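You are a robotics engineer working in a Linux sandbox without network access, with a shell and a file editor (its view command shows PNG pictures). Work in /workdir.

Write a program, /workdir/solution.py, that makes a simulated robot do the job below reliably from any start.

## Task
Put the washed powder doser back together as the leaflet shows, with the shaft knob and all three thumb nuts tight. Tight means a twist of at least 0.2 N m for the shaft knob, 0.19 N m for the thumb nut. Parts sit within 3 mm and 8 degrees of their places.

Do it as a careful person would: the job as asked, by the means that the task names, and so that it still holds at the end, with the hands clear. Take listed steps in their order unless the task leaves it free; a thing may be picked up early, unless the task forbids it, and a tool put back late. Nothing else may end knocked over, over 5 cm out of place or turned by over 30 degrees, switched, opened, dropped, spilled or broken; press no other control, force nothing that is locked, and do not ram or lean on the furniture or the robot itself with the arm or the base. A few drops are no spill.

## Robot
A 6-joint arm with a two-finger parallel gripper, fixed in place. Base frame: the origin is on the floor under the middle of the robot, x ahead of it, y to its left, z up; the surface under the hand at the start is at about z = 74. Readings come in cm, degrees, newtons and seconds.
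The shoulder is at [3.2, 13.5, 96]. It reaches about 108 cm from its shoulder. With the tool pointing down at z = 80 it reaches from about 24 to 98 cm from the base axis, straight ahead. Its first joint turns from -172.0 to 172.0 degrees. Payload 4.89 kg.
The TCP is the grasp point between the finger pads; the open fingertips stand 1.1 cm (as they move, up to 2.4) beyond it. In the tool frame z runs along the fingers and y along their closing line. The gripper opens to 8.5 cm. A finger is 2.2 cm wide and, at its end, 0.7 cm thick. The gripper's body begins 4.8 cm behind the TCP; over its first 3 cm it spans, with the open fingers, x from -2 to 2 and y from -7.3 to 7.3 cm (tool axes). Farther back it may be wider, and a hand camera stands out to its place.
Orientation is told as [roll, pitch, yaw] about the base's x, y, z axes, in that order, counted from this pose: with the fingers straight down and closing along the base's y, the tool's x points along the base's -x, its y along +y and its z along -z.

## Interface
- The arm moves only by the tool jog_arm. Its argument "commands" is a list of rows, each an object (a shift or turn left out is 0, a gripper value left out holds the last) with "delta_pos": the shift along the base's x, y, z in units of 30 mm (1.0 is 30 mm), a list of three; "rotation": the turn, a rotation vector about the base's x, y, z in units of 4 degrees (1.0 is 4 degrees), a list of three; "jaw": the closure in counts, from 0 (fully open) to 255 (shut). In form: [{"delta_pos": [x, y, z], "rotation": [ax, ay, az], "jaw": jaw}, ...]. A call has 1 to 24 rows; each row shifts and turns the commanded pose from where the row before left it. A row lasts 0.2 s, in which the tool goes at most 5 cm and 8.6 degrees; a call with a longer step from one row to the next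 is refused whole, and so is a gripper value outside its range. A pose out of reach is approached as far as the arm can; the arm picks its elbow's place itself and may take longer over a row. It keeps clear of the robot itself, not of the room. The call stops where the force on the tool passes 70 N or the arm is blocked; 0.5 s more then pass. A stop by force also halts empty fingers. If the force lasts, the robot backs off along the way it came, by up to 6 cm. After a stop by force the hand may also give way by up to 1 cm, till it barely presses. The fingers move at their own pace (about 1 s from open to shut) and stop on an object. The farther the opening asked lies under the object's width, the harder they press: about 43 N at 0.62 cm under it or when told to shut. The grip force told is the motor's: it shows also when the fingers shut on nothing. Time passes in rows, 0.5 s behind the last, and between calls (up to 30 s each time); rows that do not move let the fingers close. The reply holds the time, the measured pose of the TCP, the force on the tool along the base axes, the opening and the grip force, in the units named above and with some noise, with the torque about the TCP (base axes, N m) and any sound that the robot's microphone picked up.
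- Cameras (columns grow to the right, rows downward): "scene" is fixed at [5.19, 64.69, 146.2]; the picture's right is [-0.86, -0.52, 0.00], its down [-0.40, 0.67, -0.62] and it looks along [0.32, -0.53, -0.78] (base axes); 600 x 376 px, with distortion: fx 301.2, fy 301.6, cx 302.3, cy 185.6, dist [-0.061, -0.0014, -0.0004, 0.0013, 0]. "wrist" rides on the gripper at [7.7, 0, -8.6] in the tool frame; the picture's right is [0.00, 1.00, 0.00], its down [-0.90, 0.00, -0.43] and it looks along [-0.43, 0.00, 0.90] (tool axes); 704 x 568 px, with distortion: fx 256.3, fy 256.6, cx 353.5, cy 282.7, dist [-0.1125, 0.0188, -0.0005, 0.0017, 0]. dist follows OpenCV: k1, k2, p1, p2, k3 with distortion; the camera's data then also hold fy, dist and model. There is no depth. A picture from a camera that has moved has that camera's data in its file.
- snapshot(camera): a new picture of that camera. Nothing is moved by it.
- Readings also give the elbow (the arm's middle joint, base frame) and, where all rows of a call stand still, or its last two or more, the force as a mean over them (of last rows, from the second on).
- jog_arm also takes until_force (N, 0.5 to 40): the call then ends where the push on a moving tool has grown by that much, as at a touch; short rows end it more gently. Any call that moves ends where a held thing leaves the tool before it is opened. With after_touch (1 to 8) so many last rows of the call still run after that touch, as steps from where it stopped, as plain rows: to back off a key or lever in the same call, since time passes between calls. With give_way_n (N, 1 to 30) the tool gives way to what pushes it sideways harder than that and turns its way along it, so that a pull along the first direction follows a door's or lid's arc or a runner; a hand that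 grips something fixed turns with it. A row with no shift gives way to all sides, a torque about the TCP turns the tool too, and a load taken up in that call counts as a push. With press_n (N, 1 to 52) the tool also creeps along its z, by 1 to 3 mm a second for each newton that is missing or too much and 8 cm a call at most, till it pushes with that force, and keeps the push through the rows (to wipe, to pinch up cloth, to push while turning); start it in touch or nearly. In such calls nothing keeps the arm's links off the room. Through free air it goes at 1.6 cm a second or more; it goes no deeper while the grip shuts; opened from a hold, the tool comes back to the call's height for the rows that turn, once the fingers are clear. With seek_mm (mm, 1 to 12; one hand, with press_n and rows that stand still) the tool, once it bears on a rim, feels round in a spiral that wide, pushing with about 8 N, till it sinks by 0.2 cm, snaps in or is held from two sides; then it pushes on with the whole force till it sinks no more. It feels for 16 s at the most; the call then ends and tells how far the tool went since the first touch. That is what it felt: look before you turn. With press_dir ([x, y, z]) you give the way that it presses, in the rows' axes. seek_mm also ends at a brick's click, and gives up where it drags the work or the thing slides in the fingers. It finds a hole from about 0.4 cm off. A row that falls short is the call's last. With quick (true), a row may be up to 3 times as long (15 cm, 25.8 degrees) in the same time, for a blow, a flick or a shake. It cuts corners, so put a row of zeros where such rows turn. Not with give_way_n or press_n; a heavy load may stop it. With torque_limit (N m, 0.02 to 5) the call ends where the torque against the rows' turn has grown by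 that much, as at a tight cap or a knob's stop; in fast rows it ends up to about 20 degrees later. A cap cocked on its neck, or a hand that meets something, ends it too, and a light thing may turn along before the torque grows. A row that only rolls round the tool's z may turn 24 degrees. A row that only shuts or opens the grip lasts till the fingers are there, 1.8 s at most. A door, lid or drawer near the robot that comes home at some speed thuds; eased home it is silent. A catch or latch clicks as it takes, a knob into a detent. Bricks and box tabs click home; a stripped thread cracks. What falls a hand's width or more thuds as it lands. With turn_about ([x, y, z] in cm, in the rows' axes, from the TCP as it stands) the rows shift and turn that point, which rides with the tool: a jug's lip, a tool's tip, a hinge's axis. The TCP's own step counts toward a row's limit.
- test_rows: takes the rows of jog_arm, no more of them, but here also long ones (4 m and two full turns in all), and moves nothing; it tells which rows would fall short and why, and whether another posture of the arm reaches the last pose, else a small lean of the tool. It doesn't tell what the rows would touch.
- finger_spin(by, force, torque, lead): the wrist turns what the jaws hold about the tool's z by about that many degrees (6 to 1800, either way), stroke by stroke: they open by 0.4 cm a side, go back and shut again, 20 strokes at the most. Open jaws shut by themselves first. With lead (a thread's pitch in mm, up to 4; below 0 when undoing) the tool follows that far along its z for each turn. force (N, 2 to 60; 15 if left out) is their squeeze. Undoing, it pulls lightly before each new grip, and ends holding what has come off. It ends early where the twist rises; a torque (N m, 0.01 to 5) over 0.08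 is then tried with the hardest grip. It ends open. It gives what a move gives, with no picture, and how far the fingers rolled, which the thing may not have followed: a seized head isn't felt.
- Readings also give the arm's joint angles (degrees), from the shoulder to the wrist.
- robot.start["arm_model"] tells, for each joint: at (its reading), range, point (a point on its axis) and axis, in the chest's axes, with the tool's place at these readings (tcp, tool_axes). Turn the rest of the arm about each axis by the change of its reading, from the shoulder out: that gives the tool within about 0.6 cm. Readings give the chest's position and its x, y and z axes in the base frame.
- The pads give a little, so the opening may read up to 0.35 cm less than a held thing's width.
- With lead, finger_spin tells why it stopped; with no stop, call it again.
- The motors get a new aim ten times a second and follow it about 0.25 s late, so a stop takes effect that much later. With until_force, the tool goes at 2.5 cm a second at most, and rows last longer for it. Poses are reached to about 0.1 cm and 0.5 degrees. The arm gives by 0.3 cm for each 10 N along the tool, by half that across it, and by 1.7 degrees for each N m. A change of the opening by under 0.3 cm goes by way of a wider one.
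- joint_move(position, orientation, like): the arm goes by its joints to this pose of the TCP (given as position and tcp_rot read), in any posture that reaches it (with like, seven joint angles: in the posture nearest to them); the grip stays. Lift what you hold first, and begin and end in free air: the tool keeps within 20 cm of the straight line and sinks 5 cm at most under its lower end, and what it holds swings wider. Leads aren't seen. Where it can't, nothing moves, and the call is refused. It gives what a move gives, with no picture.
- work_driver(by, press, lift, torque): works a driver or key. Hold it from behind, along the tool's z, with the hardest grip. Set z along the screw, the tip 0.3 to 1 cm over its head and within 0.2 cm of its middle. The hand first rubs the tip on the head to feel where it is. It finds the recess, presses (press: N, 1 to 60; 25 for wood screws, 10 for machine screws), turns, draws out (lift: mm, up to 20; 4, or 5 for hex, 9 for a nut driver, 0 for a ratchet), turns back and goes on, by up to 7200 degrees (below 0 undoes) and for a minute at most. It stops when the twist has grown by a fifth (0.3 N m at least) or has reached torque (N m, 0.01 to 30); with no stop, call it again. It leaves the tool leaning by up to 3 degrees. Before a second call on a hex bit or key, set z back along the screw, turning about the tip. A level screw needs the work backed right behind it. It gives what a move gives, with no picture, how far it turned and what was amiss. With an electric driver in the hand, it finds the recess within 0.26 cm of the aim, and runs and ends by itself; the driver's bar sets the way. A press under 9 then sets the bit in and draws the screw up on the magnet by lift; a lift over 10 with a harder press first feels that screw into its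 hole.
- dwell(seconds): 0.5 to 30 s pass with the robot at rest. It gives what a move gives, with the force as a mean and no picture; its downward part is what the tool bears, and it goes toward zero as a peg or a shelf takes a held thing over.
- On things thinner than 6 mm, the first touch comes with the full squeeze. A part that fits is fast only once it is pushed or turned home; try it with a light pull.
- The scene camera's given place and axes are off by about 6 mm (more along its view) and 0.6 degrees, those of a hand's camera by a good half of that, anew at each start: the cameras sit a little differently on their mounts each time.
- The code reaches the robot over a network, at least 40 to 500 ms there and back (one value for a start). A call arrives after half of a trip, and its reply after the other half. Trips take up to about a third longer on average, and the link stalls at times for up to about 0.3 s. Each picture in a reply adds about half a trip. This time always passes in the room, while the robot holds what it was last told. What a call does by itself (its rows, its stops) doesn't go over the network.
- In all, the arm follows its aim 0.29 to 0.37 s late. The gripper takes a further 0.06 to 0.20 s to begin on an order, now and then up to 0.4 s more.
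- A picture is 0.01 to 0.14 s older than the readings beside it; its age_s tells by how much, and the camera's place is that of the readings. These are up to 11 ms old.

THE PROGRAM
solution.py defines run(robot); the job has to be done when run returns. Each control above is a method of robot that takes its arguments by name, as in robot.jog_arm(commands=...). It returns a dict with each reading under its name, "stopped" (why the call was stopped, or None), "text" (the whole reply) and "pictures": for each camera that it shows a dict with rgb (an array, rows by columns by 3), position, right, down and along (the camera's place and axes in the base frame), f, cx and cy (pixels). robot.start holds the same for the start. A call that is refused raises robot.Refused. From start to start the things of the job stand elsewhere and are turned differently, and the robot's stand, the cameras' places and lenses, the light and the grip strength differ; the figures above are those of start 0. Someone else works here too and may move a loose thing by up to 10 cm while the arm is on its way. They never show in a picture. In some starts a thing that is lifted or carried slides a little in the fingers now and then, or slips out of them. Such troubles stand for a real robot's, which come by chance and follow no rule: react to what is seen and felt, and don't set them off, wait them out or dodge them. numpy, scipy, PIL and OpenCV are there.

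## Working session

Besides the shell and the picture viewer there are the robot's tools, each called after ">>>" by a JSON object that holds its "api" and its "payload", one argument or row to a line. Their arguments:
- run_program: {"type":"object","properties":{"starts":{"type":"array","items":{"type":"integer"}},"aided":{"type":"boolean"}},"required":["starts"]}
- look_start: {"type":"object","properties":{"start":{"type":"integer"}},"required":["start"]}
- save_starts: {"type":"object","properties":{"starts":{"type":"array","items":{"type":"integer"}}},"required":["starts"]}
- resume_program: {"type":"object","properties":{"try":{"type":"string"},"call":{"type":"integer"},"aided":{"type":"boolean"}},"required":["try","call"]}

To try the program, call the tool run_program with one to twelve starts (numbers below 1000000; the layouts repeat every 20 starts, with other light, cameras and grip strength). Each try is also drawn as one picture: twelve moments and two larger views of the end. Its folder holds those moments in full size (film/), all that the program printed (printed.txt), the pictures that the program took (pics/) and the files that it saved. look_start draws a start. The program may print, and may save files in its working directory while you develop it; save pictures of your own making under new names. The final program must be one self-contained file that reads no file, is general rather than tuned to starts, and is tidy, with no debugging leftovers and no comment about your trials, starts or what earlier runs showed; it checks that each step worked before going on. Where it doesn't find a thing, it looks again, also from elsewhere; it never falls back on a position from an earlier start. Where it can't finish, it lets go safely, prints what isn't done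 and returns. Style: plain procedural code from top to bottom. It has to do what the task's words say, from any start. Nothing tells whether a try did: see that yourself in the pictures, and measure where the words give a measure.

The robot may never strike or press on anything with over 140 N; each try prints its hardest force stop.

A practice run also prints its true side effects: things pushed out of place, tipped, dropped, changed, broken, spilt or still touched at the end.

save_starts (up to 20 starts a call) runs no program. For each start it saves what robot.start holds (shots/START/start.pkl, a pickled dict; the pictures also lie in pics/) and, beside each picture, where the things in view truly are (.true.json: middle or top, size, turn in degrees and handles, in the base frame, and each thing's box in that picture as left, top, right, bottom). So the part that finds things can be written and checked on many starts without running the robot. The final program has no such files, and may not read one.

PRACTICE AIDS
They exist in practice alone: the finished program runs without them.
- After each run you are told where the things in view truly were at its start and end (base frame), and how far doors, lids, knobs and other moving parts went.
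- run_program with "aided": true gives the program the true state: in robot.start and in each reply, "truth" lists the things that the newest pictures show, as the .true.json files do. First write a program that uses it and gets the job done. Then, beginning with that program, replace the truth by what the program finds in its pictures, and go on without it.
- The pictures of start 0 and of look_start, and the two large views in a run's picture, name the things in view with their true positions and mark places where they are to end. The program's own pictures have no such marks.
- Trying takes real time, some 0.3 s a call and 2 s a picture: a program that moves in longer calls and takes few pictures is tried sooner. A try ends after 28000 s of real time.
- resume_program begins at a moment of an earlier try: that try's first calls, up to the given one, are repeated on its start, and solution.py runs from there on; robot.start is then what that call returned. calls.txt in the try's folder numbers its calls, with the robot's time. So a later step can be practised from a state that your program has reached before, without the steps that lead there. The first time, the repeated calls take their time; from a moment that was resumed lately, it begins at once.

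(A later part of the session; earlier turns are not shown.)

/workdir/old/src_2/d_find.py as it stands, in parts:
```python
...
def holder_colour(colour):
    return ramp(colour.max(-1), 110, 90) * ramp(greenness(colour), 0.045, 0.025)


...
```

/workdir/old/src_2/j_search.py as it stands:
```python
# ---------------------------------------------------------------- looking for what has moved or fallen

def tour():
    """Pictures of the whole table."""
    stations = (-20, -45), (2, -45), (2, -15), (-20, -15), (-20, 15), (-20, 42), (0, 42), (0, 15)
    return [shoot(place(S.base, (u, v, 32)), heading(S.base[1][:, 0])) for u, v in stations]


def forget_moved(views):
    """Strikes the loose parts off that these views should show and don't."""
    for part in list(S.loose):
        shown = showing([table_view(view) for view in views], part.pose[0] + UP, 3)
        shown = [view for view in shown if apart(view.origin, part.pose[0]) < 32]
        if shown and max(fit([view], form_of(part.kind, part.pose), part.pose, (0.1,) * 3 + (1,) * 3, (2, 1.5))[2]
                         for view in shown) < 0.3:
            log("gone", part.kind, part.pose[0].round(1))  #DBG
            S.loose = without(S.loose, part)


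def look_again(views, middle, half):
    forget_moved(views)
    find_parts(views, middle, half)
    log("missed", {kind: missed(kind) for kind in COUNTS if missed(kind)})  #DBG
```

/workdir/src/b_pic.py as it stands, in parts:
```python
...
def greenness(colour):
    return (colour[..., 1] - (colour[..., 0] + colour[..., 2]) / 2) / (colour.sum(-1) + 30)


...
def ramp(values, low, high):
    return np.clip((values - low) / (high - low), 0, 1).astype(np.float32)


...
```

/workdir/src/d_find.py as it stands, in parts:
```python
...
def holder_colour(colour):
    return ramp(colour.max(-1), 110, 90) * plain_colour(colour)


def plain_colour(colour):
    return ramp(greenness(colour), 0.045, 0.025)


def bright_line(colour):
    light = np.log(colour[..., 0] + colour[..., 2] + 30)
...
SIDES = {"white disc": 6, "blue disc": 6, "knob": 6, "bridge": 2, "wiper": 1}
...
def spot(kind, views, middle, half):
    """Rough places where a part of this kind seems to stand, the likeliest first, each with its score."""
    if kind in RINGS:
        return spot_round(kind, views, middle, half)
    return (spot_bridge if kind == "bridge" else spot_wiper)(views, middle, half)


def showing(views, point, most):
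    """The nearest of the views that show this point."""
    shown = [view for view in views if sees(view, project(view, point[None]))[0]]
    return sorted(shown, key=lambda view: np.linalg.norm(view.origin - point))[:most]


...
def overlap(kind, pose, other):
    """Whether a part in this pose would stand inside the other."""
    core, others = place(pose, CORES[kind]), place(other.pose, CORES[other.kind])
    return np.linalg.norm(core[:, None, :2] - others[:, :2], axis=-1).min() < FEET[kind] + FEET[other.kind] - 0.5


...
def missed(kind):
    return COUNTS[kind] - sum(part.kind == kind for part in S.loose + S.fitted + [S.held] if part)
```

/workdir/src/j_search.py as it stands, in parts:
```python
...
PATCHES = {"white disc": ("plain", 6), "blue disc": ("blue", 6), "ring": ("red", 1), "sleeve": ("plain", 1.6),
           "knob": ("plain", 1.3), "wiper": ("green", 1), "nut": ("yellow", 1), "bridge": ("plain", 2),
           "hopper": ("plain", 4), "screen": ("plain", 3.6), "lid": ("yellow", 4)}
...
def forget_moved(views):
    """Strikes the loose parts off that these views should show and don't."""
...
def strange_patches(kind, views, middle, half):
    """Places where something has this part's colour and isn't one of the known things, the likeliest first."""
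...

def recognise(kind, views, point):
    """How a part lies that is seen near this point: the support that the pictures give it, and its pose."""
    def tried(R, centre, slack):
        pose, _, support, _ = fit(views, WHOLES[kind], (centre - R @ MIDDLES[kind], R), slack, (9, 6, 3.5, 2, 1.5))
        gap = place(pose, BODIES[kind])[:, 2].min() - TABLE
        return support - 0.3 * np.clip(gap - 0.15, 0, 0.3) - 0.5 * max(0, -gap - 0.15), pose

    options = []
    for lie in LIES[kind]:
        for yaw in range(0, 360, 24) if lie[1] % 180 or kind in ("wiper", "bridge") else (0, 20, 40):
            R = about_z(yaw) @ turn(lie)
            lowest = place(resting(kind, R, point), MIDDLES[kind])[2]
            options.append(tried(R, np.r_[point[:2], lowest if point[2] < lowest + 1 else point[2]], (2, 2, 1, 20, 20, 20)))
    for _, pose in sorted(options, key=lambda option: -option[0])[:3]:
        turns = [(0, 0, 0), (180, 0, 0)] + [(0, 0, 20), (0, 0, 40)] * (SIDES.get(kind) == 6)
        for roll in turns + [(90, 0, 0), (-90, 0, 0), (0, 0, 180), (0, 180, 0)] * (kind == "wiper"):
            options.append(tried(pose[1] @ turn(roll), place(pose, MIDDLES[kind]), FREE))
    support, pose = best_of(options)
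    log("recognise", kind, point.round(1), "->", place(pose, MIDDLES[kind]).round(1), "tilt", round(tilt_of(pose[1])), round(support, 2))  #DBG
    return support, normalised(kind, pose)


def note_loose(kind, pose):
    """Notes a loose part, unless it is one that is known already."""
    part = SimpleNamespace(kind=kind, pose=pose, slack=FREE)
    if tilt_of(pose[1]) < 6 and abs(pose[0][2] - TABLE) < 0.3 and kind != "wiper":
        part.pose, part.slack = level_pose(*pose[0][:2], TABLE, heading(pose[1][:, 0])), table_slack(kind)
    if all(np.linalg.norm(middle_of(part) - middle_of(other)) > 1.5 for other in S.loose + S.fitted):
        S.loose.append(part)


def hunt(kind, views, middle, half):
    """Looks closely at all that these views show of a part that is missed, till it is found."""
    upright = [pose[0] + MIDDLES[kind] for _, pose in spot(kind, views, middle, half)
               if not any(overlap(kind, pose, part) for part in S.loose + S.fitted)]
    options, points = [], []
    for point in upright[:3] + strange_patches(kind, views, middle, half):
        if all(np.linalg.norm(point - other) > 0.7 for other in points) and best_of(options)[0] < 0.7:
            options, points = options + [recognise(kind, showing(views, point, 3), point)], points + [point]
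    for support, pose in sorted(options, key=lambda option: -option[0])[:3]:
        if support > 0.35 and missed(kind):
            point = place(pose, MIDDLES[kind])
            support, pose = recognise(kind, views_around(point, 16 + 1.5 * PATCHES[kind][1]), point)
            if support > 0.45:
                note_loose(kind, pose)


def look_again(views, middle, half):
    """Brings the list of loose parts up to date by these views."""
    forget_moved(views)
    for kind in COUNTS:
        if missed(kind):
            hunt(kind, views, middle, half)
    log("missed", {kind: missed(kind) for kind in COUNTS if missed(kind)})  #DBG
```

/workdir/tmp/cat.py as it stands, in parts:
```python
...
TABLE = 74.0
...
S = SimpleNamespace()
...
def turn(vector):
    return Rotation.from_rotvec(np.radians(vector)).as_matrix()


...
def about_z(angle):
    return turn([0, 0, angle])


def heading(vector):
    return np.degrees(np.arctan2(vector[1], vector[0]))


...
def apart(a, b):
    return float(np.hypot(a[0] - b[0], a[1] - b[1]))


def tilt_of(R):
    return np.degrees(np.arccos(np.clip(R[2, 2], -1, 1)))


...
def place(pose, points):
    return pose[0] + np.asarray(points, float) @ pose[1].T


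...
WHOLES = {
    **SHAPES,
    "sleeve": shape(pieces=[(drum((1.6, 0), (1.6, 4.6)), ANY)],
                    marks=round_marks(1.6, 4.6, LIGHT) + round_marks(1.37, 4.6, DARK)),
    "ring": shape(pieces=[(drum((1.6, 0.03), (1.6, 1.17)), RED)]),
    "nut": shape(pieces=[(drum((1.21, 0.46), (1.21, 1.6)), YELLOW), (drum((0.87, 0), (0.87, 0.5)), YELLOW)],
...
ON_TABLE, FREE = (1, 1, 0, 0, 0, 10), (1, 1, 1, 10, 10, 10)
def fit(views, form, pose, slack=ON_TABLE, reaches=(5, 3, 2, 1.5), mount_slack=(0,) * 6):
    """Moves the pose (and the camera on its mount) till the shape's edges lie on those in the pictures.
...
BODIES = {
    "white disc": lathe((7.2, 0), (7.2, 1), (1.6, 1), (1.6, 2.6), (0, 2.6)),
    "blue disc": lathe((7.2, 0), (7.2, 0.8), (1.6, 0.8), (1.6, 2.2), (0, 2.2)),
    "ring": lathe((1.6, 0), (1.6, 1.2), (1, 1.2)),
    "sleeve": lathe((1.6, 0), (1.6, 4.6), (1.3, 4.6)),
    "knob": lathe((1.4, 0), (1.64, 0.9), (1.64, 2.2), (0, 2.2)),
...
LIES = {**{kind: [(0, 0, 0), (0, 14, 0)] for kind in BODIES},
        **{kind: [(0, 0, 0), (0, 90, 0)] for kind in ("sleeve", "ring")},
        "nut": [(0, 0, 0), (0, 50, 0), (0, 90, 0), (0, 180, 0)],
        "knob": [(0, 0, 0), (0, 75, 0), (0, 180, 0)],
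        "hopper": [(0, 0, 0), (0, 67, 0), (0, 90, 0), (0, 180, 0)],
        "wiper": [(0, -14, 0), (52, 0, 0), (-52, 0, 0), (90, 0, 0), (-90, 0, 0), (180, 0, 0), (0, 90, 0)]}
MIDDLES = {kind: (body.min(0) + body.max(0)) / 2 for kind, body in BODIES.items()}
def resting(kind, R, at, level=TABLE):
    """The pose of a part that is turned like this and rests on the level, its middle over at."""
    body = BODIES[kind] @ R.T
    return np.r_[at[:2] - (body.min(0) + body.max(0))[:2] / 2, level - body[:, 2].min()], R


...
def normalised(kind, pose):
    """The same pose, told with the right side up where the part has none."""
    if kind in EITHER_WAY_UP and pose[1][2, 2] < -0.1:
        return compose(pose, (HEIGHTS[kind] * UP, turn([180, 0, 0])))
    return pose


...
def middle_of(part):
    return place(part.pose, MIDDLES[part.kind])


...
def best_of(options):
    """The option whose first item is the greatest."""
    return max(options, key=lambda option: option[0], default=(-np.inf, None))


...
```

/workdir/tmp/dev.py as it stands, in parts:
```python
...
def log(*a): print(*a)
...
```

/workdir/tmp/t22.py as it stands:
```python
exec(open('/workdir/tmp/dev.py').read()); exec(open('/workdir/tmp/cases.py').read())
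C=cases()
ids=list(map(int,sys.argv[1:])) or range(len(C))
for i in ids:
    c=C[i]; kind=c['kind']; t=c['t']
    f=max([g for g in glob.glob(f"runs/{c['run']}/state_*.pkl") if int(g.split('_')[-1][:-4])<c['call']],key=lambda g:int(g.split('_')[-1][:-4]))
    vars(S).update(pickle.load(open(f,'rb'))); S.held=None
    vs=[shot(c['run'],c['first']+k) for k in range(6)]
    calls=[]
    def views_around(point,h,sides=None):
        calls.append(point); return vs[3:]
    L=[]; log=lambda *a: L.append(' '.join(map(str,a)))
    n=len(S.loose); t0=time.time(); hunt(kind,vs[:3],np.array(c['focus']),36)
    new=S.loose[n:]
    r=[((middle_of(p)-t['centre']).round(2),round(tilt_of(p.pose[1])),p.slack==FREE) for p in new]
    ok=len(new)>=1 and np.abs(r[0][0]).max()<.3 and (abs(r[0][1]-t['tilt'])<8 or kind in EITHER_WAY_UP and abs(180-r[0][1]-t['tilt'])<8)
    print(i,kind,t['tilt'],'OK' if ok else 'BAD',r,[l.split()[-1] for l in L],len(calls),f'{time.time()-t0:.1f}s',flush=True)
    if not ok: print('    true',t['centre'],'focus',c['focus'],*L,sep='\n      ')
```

View /workdir/tmp/v.png

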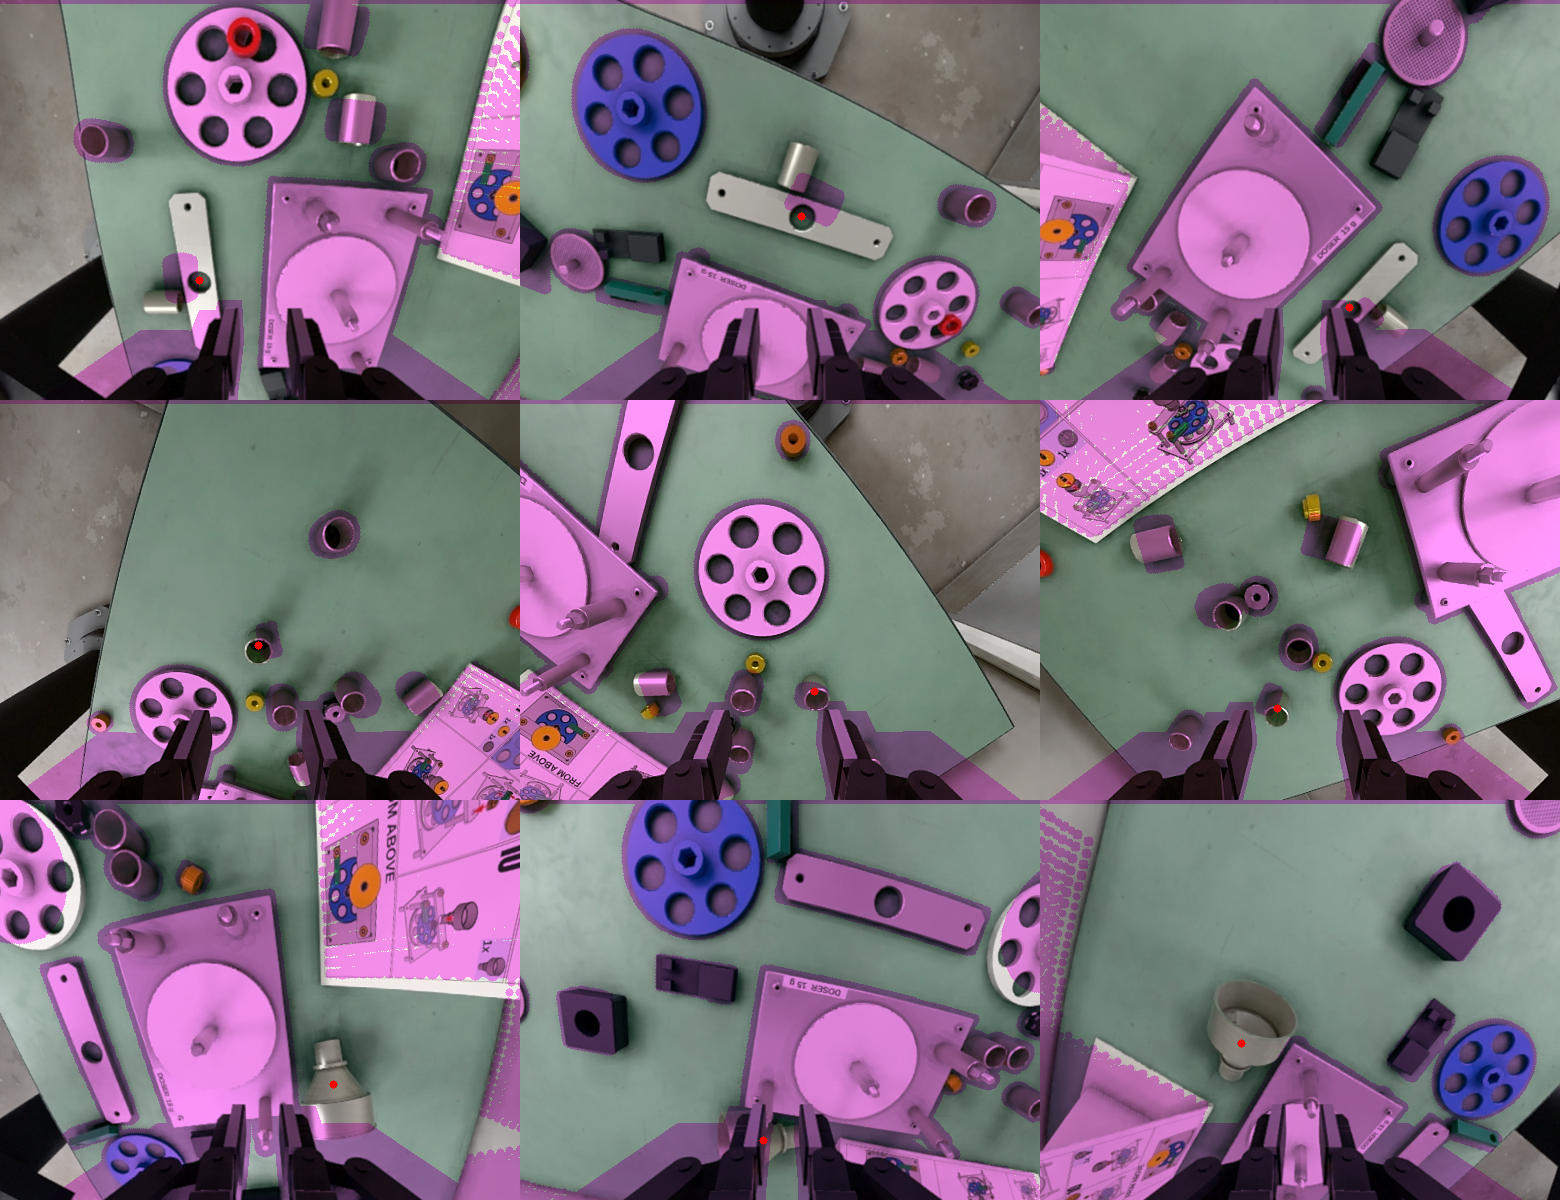

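```bash
cd /workdir; python3 - <<'E'
p='src/d_find.py'; s=open(p).read()
s=s.replace('''    return ramp(greenness(colour), 0.045, 0.025)


def bright''','''    return ramp(greenness(colour), 0.058, 0.04)


def bright''')
s=s.replace("* plain_colour(colour)","* ramp(greenness(colour), 0.045, 0.025)")
open(p,'w').write(s)
p='src/j_search.py'; s=open(p).read()
a=s.index('def recognise'); b=s.index('def note_loose')
s=s[:a]+'''def rate_lie(kind, views, middle, R, slack):
    """Fits a part that has its middle here and is turned like this: its support, less if it floats, and its pose."""
    pose, _, support, count = fit(views, WHOLES[kind], (middle - R @ MIDDLES[kind], R), slack, (9, 6, 3.5, 2, 1.5))
    gap = place(pose, BODIES[kind])[:, 2].min() - TABLE
    return support * min(1, count / 30) - 0.3 * np.clip(gap - 0.15, 0, 0.3) - 0.5 * max(0, -gap - 0.15), pose


def recognise(kind, views, rough):
    """How a part lies whose middle is seen near the rough place: the support that the pictures give it, and its pose."""
    (point, turned), options = rough, []
    for lie in LIES[kind]:
        for yaw in range(0, 360, 24) if lie[1] % 180 or kind in ("wiper", "bridge") else (0, 20, 40):
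            R = about_z(yaw + heading(turned[:, 0])) @ turn(lie)
            z = place(resting(kind, R, point), MIDDLES[kind])[2]
            middle = np.r_[point[:2], z] if point[2] < z + 1 else point
            options.append(rate_lie(kind, views, middle, R, (2, 2, 1, 20, 20, 20)))
    options.append(rate_lie(kind, views, point, turned, FREE))
    rolls = [(0, 0, 0), (180, 0, 0)] + [(0, 0, 20), (0, 0, 40)] * (SIDES.get(kind) == 6)
    rolls += [(90, 0, 0), (-90, 0, 0), (0, 0, 180), (0, 180, 0)] * (kind == "wiper")
    for (_, pose), roll in product(sorted(options, key=lambda option: -option[0])[:3], rolls):
        options.append(rate_lie(kind, views, place(pose, MIDDLES[kind]), pose[1] @ turn(roll), FREE))
    support, pose = best_of(options)
    log("recognise", kind, point.round(1), "->", place(pose, MIDDLES[kind]).round(1), "tilt", round(tilt_of(pose[1])), round(support, 2))  #DBG
    return support, normalised(kind, pose)


'''+s[b:]
a=s.index('def hunt'); b=s.index('def look_again')
s=s[:a]+'''def hunt(kind, views, middle, half):
    """Looks closely at all that these views show of a part that is missed, till it is found."""
    upright = [(place(pose, MIDDLES[kind]), pose[1]) for _, pose in spot(kind, views, middle, half)
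               if not any(overlap(kind, pose, part) for part in S.loose + S.fitted)]
    options = []
    for rough in upright[:3] + [(point, np.eye(3)) for point in strange_patches(kind, views, middle, half)]:
        if best_of(options)[0] < 0.7:
            options.append(recognise(kind, showing(views, rough[0], 3), rough))
    for support, pose in sorted(options, key=lambda option: -option[0])[:3]:
        if support > 0.37 and missed(kind):
            point = place(pose, MIDDLES[kind])
            support, pose = recognise(kind, views_around(point, 16 + 2 * PATCHES[kind][1]), (point, pose[1]))
            if support > 0.5:
                note_loose(kind, pose)


'''+s[b:]
open(p,'w').write(s)
p='tmp/t22.py'; s=open(p).read()
s=s.replace("n=len(S.loose); t0","L0=len(S.loose); forget_moved(vs[:3]); L.clear(); n=len(S.loose); t0")
s=s.replace("np.array(c['focus']),36)","np.array(c['focus']),50)")
s=s.replace("    new=S.loose[n:]","    new=sorted(S.loose[n:],key=lambda p:apart(middle_of(p),t['centre']))")
open(p,'w').write(s)
E
(python3 tmp/t22.py $(seq 0 2 46) > tmp/o1.txt 2>&1 & python3 tmp/t22.py $(seq 1 2 46) > tmp/o2.txt 2>&1; wait); cat tmp/o1.txt tmp/o2.txt | sed 's/array//'
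```

```text
0 sleeve 90 OK [(([-0.08, -0.04,  0.03]), 90, True)] ['0.69', '0.37', '0.34', '0.3', '0.34', '0.75'] 1 5.9s
2 knob 0 OK [(([0.03, 0.02, 0.  ]), 0, False)] ['0.86', '0.81'] 1 6.9s
4 wiper 90 OK [(([0.02, 0.02, 0.11]), 89, True)] ['0.8', '0.68'] 1 10.1s
6 sleeve 90 OK [(([-0.05,  0.01,  0.07]), 88, True)] ['0.56', '1.0', '0.86', '0.57'] 2 5.6s
8 screen 3 OK [(([ 0.01,  0.07, -0.2 ]), 0, False)] ['1.0', '1.0'] 1 3.2s
10 sleeve 90 OK [(([-0.02, -0.  ,  0.02]), 89, True)] ['0.93', '0.84'] 1 4.7s
12 ring 90 OK [(([-0.03, -0.03,  0.02]), 90, True)] ['0.98', '1.0'] 1 3.3s
14 sleeve 90 BAD [(([-10.14,   4.5 ,   0.7 ]), 0, False)] ['0.85', '0.7'] 1 5.1s
    true
      [90.6, -9.6, 75.6]
      focus
      [77.5, -15.6, 74.0]
      recognise sleeve [80.5 -5.2 76.3] -> [80.5 -5.1 76.2] tilt 1 0.85
      recognise sleeve [80.5 -5.1 76.2] -> [80.5 -5.1 76.3] tilt 180 0.7
16 nut 0 BAD [(([21.6 ,  1.01,  0.  ]), 0, False)] ['0.88', '0.7'] 1 4.7s
    true
      [46.4, -3.6, 74.8]
      focus
      [48.4, -8.6, 74.0]
      recognise nut [68.2 -2.6 74.8] -> [68.1 -2.6 74.7] tilt 2 0.88
      recognise nut [68.1 -2.6 74.7] -> [68.  -2.6 74.9] tilt 1 0.7
18 blue disc 0 OK [(([-0.08, -0.02,  0.  ]), 0, False)] ['0.98', '0.95'] 1 4.5s
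20 sleeve 0 OK [(([-0.02,  0.06,  0.  ]), 0, False)] ['0.86', '0.75'] 1 5.2s
22 knob 73 OK [(([-0.01,  0.06,  0.  ]), 71, True)] ['0.54', '0.45', '0.54', '0.77', '0.71'] 1 13.3s
24 wiper 94 OK [(([ 0.05, -0.03, -0.08]), 92, True)] ['0.85', '0.77'] 1 8.7s
26 hopper 67 BAD [(([10.  , 41.87, 11.9 ]), 118, True)] ['0.26', '0.34', '0.22', '0.55', '0.41', '0.55'] 1 10.2s
    true
      [87.0, -44.5, 77.6]
      focus
      [56.6, -32.4, 74.0]
      recognise hopper [ 84.2 -44.4  78. ] -> [ 85.2 -45.6  77.6] tilt 69 0.26
      recognise hopper [101.8   2.8  82.5] -> [102.6   3.6  83.2] tilt 87 0.34
      recognise hopper [ 39.4 -78.8  82.5] -> [ 37.  -78.   82.6] tilt 85 0.22
      recognise hopper [96.6 -0.4 84.5] -> [95.9 -2.2 86.9] tilt 67 0.55
      recognise hopper [ 13. -28.  78.] -> [ 12.9 -29.   79.1] tilt 85 0.41
      recognise hopper [95.9 -2.2 86.9] -> [97.  -2.6 89.5] tilt 118 0.55
28 screen 0 OK [(([-0.02, -0.01,  0.  ]), 0, False)] ['0.97', '0.98'] 1 3.1s
30 knob 0 OK [(([ 0.01, -0.08,  0.  ]), 0, False)] ['0.93', '0.77'] 1 6.9s
32 sleeve 0 OK [(([-0.08, -0.02,  0.  ]), 0, False)] ['0.84', '0.84'] 1 5.2s
34 sleeve 0 OK [(([-0.06, -0.11,  0.  ]), 0, False)] ['0.85', '0.85'] 1 5.4s
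36 blue disc 18 OK [(([-0.07, -0.08,  0.02]), 18, True)] ['0.95', '0.96'] 1 4.9s
38 knob 0 OK [(([-0.08, -0.04,  0.1 ]), 7, True)] ['0.54', '0.61', '0.49', '0.31', '0.58', '0.58', '0.54', '0.33', '0.46', '0.58'] 2 22.6s
40 wiper 129 OK [(([-0.02, -0.  ,  0.08]), 132, True)] ['0.78', '0.79'] 1 13.5s
42 nut 90 BAD [] ['0.89', '0.0'] 1 3.2s
    true
      [29.4, -17.2, 75.2]
      focus
      [39.0, -28.1, 74.0]
      recognise nut [63.2 -8.1 74.8] -> [63.9 -7.9 74.7] tilt 172 0.89
      recognise nut [63.9 -7.9 74.7] -> [63.9 -7.9 74.8] tilt 0 0.0
44 hopper 67 BAD [] ['0.35', '0.42', '0.22', '0.38', '0.29', '0.22', '0.31', '0.0'] 2 17.0s
    true
      [61.7, -51.1, 77.7]
      focus
      [51.8, -49.3, 74.0]
      recognise hopper [ 58.1 -20.1  79.6] -> [ 57.8 -20.3  80.3] tilt 88 0.35
      recognise hopper [ 63.8 -50.9  78. ] -> [ 63.9 -50.9  80.1] tilt 175 0.42
      recognise hopper [ 19.8 -93.7  78. ] -> [ 20.  -93.4  79.1] tilt 95 0.22
      recognise hopper [ 10.6 -38.1  78. ] -> [ 10.  -38.   78.7] tilt 92 0.38
      recognise hopper [42.6 -6.1 78. ] -> [42.5 -6.2 77.6] tilt 68 0.29
      recognise hopper [ 34.2 -95.7  82.5] -> [ 34.1 -97.4  81.5] tilt 28 0.22
      recognise hopper [ 63.9 -50.9  80.1] -> [ 64.4 -50.7  79.2] tilt 94 0.31
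      recognise hopper [ 10.  -38.   78.7] -> [ 10.  -38.   79.6] tilt 0 0.0
46 bridge 180 OK [(([ 0.05, -0.  ,  0.  ]), 0, False)] ['1.0', '1.0'] 1 6.8s
1 nut 50 OK [(([0.  , 0.08, 0.08]), 51, True)] ['0.54', '0.34', '0.17', '0.13', '0.17', '0.61'] 1 8.1s
3 ring 0 OK [(([-0.02, -0.02,  0.03]), 3, True)] ['0.77', '0.81'] 1 3.1s
5 sleeve 90 OK [(([0.02, 0.02, 0.05]), 90, True)] ['0.92', '0.84'] 1 5.0s
7 hopper 67 BAD [] ['0.24', '0.35', '0.3', '0.24', '0.23', '0.16'] 0 9.5s
    true
      [38.1, -79.8, 77.7]
      focus
      [56.4, -39.1, 74.0]
      recognise hopper [ 60.9 -12.3  79.6] -> [ 61.5 -11.8  79.2] tilt 97 0.24
      recognise hopper [ 37.6 -73.9  78. ] -> [ 37.4 -72.6  78.2] tilt 63 0.35
      recognise hopper [ 34.  -86.3  79.5] -> [ 34.4 -84.3  78.4] tilt 53 0.3
      recognise hopper [ 14.8 -33.1  78. ] -> [ 14.6 -33.   77.5] tilt 69 0.24
      recognise hopper [48.4  1.3 78. ] -> [48.4  1.1 78.4] tilt 82 0.23
      recognise hopper [ 42.8 -86.3  82.5] -> [ 42.  -86.8  82.2] tilt 101 0.16
9 bridge 0 OK [(([0.01, 0.07, 0.  ]), 0, False)] ['0.96', '0.98'] 1 6.1s
11 knob 180 BAD [] ['0.72', '0.3'] 1 5.4s
    true
      [78.2, -7.7, 75.1]
      focus
      [63.0, -18.2, 74.0]
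      recognise knob [81.2 -4.9 75.1] -> [81.4 -4.9 75.5] tilt 73 0.72
      recognise knob [81.4 -4.9 75.5] -> [80.9 -4.8 75.6] tilt 17 0.3
13 wiper 90 OK [(([ 0.02, -0.04,  0.04]), 89, True)] ['0.67', '0.77', '0.59'] 1 11.3s
15 sleeve 0 BAD [(([  8.99, -10.32,   0.  ]), 0, False)] ['0.88', '0.64'] 1 5.0s
    true
      [71.5, 5.2, 76.3]
      focus
      [70.0, 0.5, 74.0]
      recognise sleeve [80.5 -5.1 76.3] -> [80.5 -5.2 76.2] tilt 1 0.88
      recognise sleeve [80.5 -5.2 76.2] -> [80.5 -5.1 76.2] tilt 179 0.64
17 hopper 0 OK [(([-0.  , -0.04,  0.05]), 0, False)] ['0.88', '0.95'] 1 8.1s
19 screen 0 OK [(([-0.07,  0.01,  0.  ]), 0, False)] ['0.89', '0.99'] 1 3.7s
21 nut 0 OK [(([0.  , 0.03, 0.  ]), 0, False)] ['0.86', '0.81'] 1 6.4s
23 ring 0 OK [(([-0.05,  0.01,  0.  ]), 0, False)] ['0.91', '0.97'] 1 3.3s
25 sleeve 90 OK [(([ 0.04, -0.03,  0.03]), 89, True)] ['0.88', '0.87'] 1 5.2s
27 lid 0 OK [(([-0.01,  0.04,  0.05]), 0, False)] ['1.0', '1.0'] 1 2.8s
29 sleeve 90 BAD [] ['0.22', '0.22', '0.29', '0.11', '0.3'] 0 4.7s
    true
      [-92.4, 116.8, 1.6]
      focus
      [48.2, -12.0, 74.0]
      recognise sleeve [97.  17.6 78.6] -> [99.5 16.  79.1] tilt 82 0.22
      recognise sleeve [95.8 14.8 80.1] -> [96.9 15.  80.2] tilt 104 0.22
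      recognise sleeve [87.4 37.2 75.6] -> [87.8 38.3 75.9] tilt 98 0.29
      recognise sleeve [ 73.  -60.4  82.1] -> [ 73.2 -60.6  81.6] tilt 103 0.11
      recognise sleeve [89.8 35.2 75.6] -> [90.5 35.6 75.9] tilt 96 0.3
31 wiper 51 OK [(([ 0.01, -0.05, -0.09]), 47, True)] ['0.85', '0.79'] 1 9.9s
33 nut 90 BAD [(([-1.88, 23.32, -0.24]), 52, True)] ['0.93', '0.67'] 1 4.6s
    true
      [74.7, -16.7, 75.2]
      focus
      [70.2, -19.2, 74.0]
      recognise nut [72.7  6.8 74.8] -> [72.8  7.  74.9] tilt 175 0.93
      recognise nut [72.8  7.  74.9] -> [72.8  6.6 75. ] tilt 52 0.67
35 hopper 67 BAD [] ['0.32', '0.36', '0.28', '0.33', '0.15', '0.37'] 0 11.8s
    true
      [66.1, -43.8, 77.6]
      focus
      [60.5, -36.6, 74.0]
      recognise hopper [66.6 -9.2 79.6] -> [66.8 -8.3 78.8] tilt 92 0.32
      recognise hopper [ 64.1 -45.4  78. ] -> [ 64.  -45.6  81.3] tilt 174 0.36
      recognise hopper [107.3  -2.2  82.5] -> [108.7  -2.7  83.7] tilt 87 0.28
      recognise hopper [ 40.1 -83.4  82.5] -> [ 39.9 -84.4  82.1] tilt 99 0.33
      recognise hopper [ 75.3 -69.8  78. ] -> [ 73.8 -70.7  79.8] tilt 21 0.15
      recognise hopper [ 16.1 -31.8  78. ] -> [ 18.1 -33.5  78.9] tilt 48 0.37
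37 sleeve 90 OK [(([ 0.06,  0.01, -0.01]), 90, True)] ['0.13', '0.36', '0.92', '0.89'] 1 7.1s
39 ring 0 OK [(([0.02, 0.01, 0.  ]), 0, False)] ['0.91', '0.97'] 1 3.5s
41 sleeve 90 OK [(([ 0.01,  0.01, -0.  ]), 90, True)] ['0.4', '0.87', '0.93'] 1 8.0s
43 sleeve 90 OK [(([0.06, 0.05, 0.  ]), 90, True)] ['0.9', '0.93'] 1 6.2s
45 lid 0 OK [(([-0.01,  0.05,  0.05]), 0, False)] ['1.0', '1.0'] 1 3.9s
```

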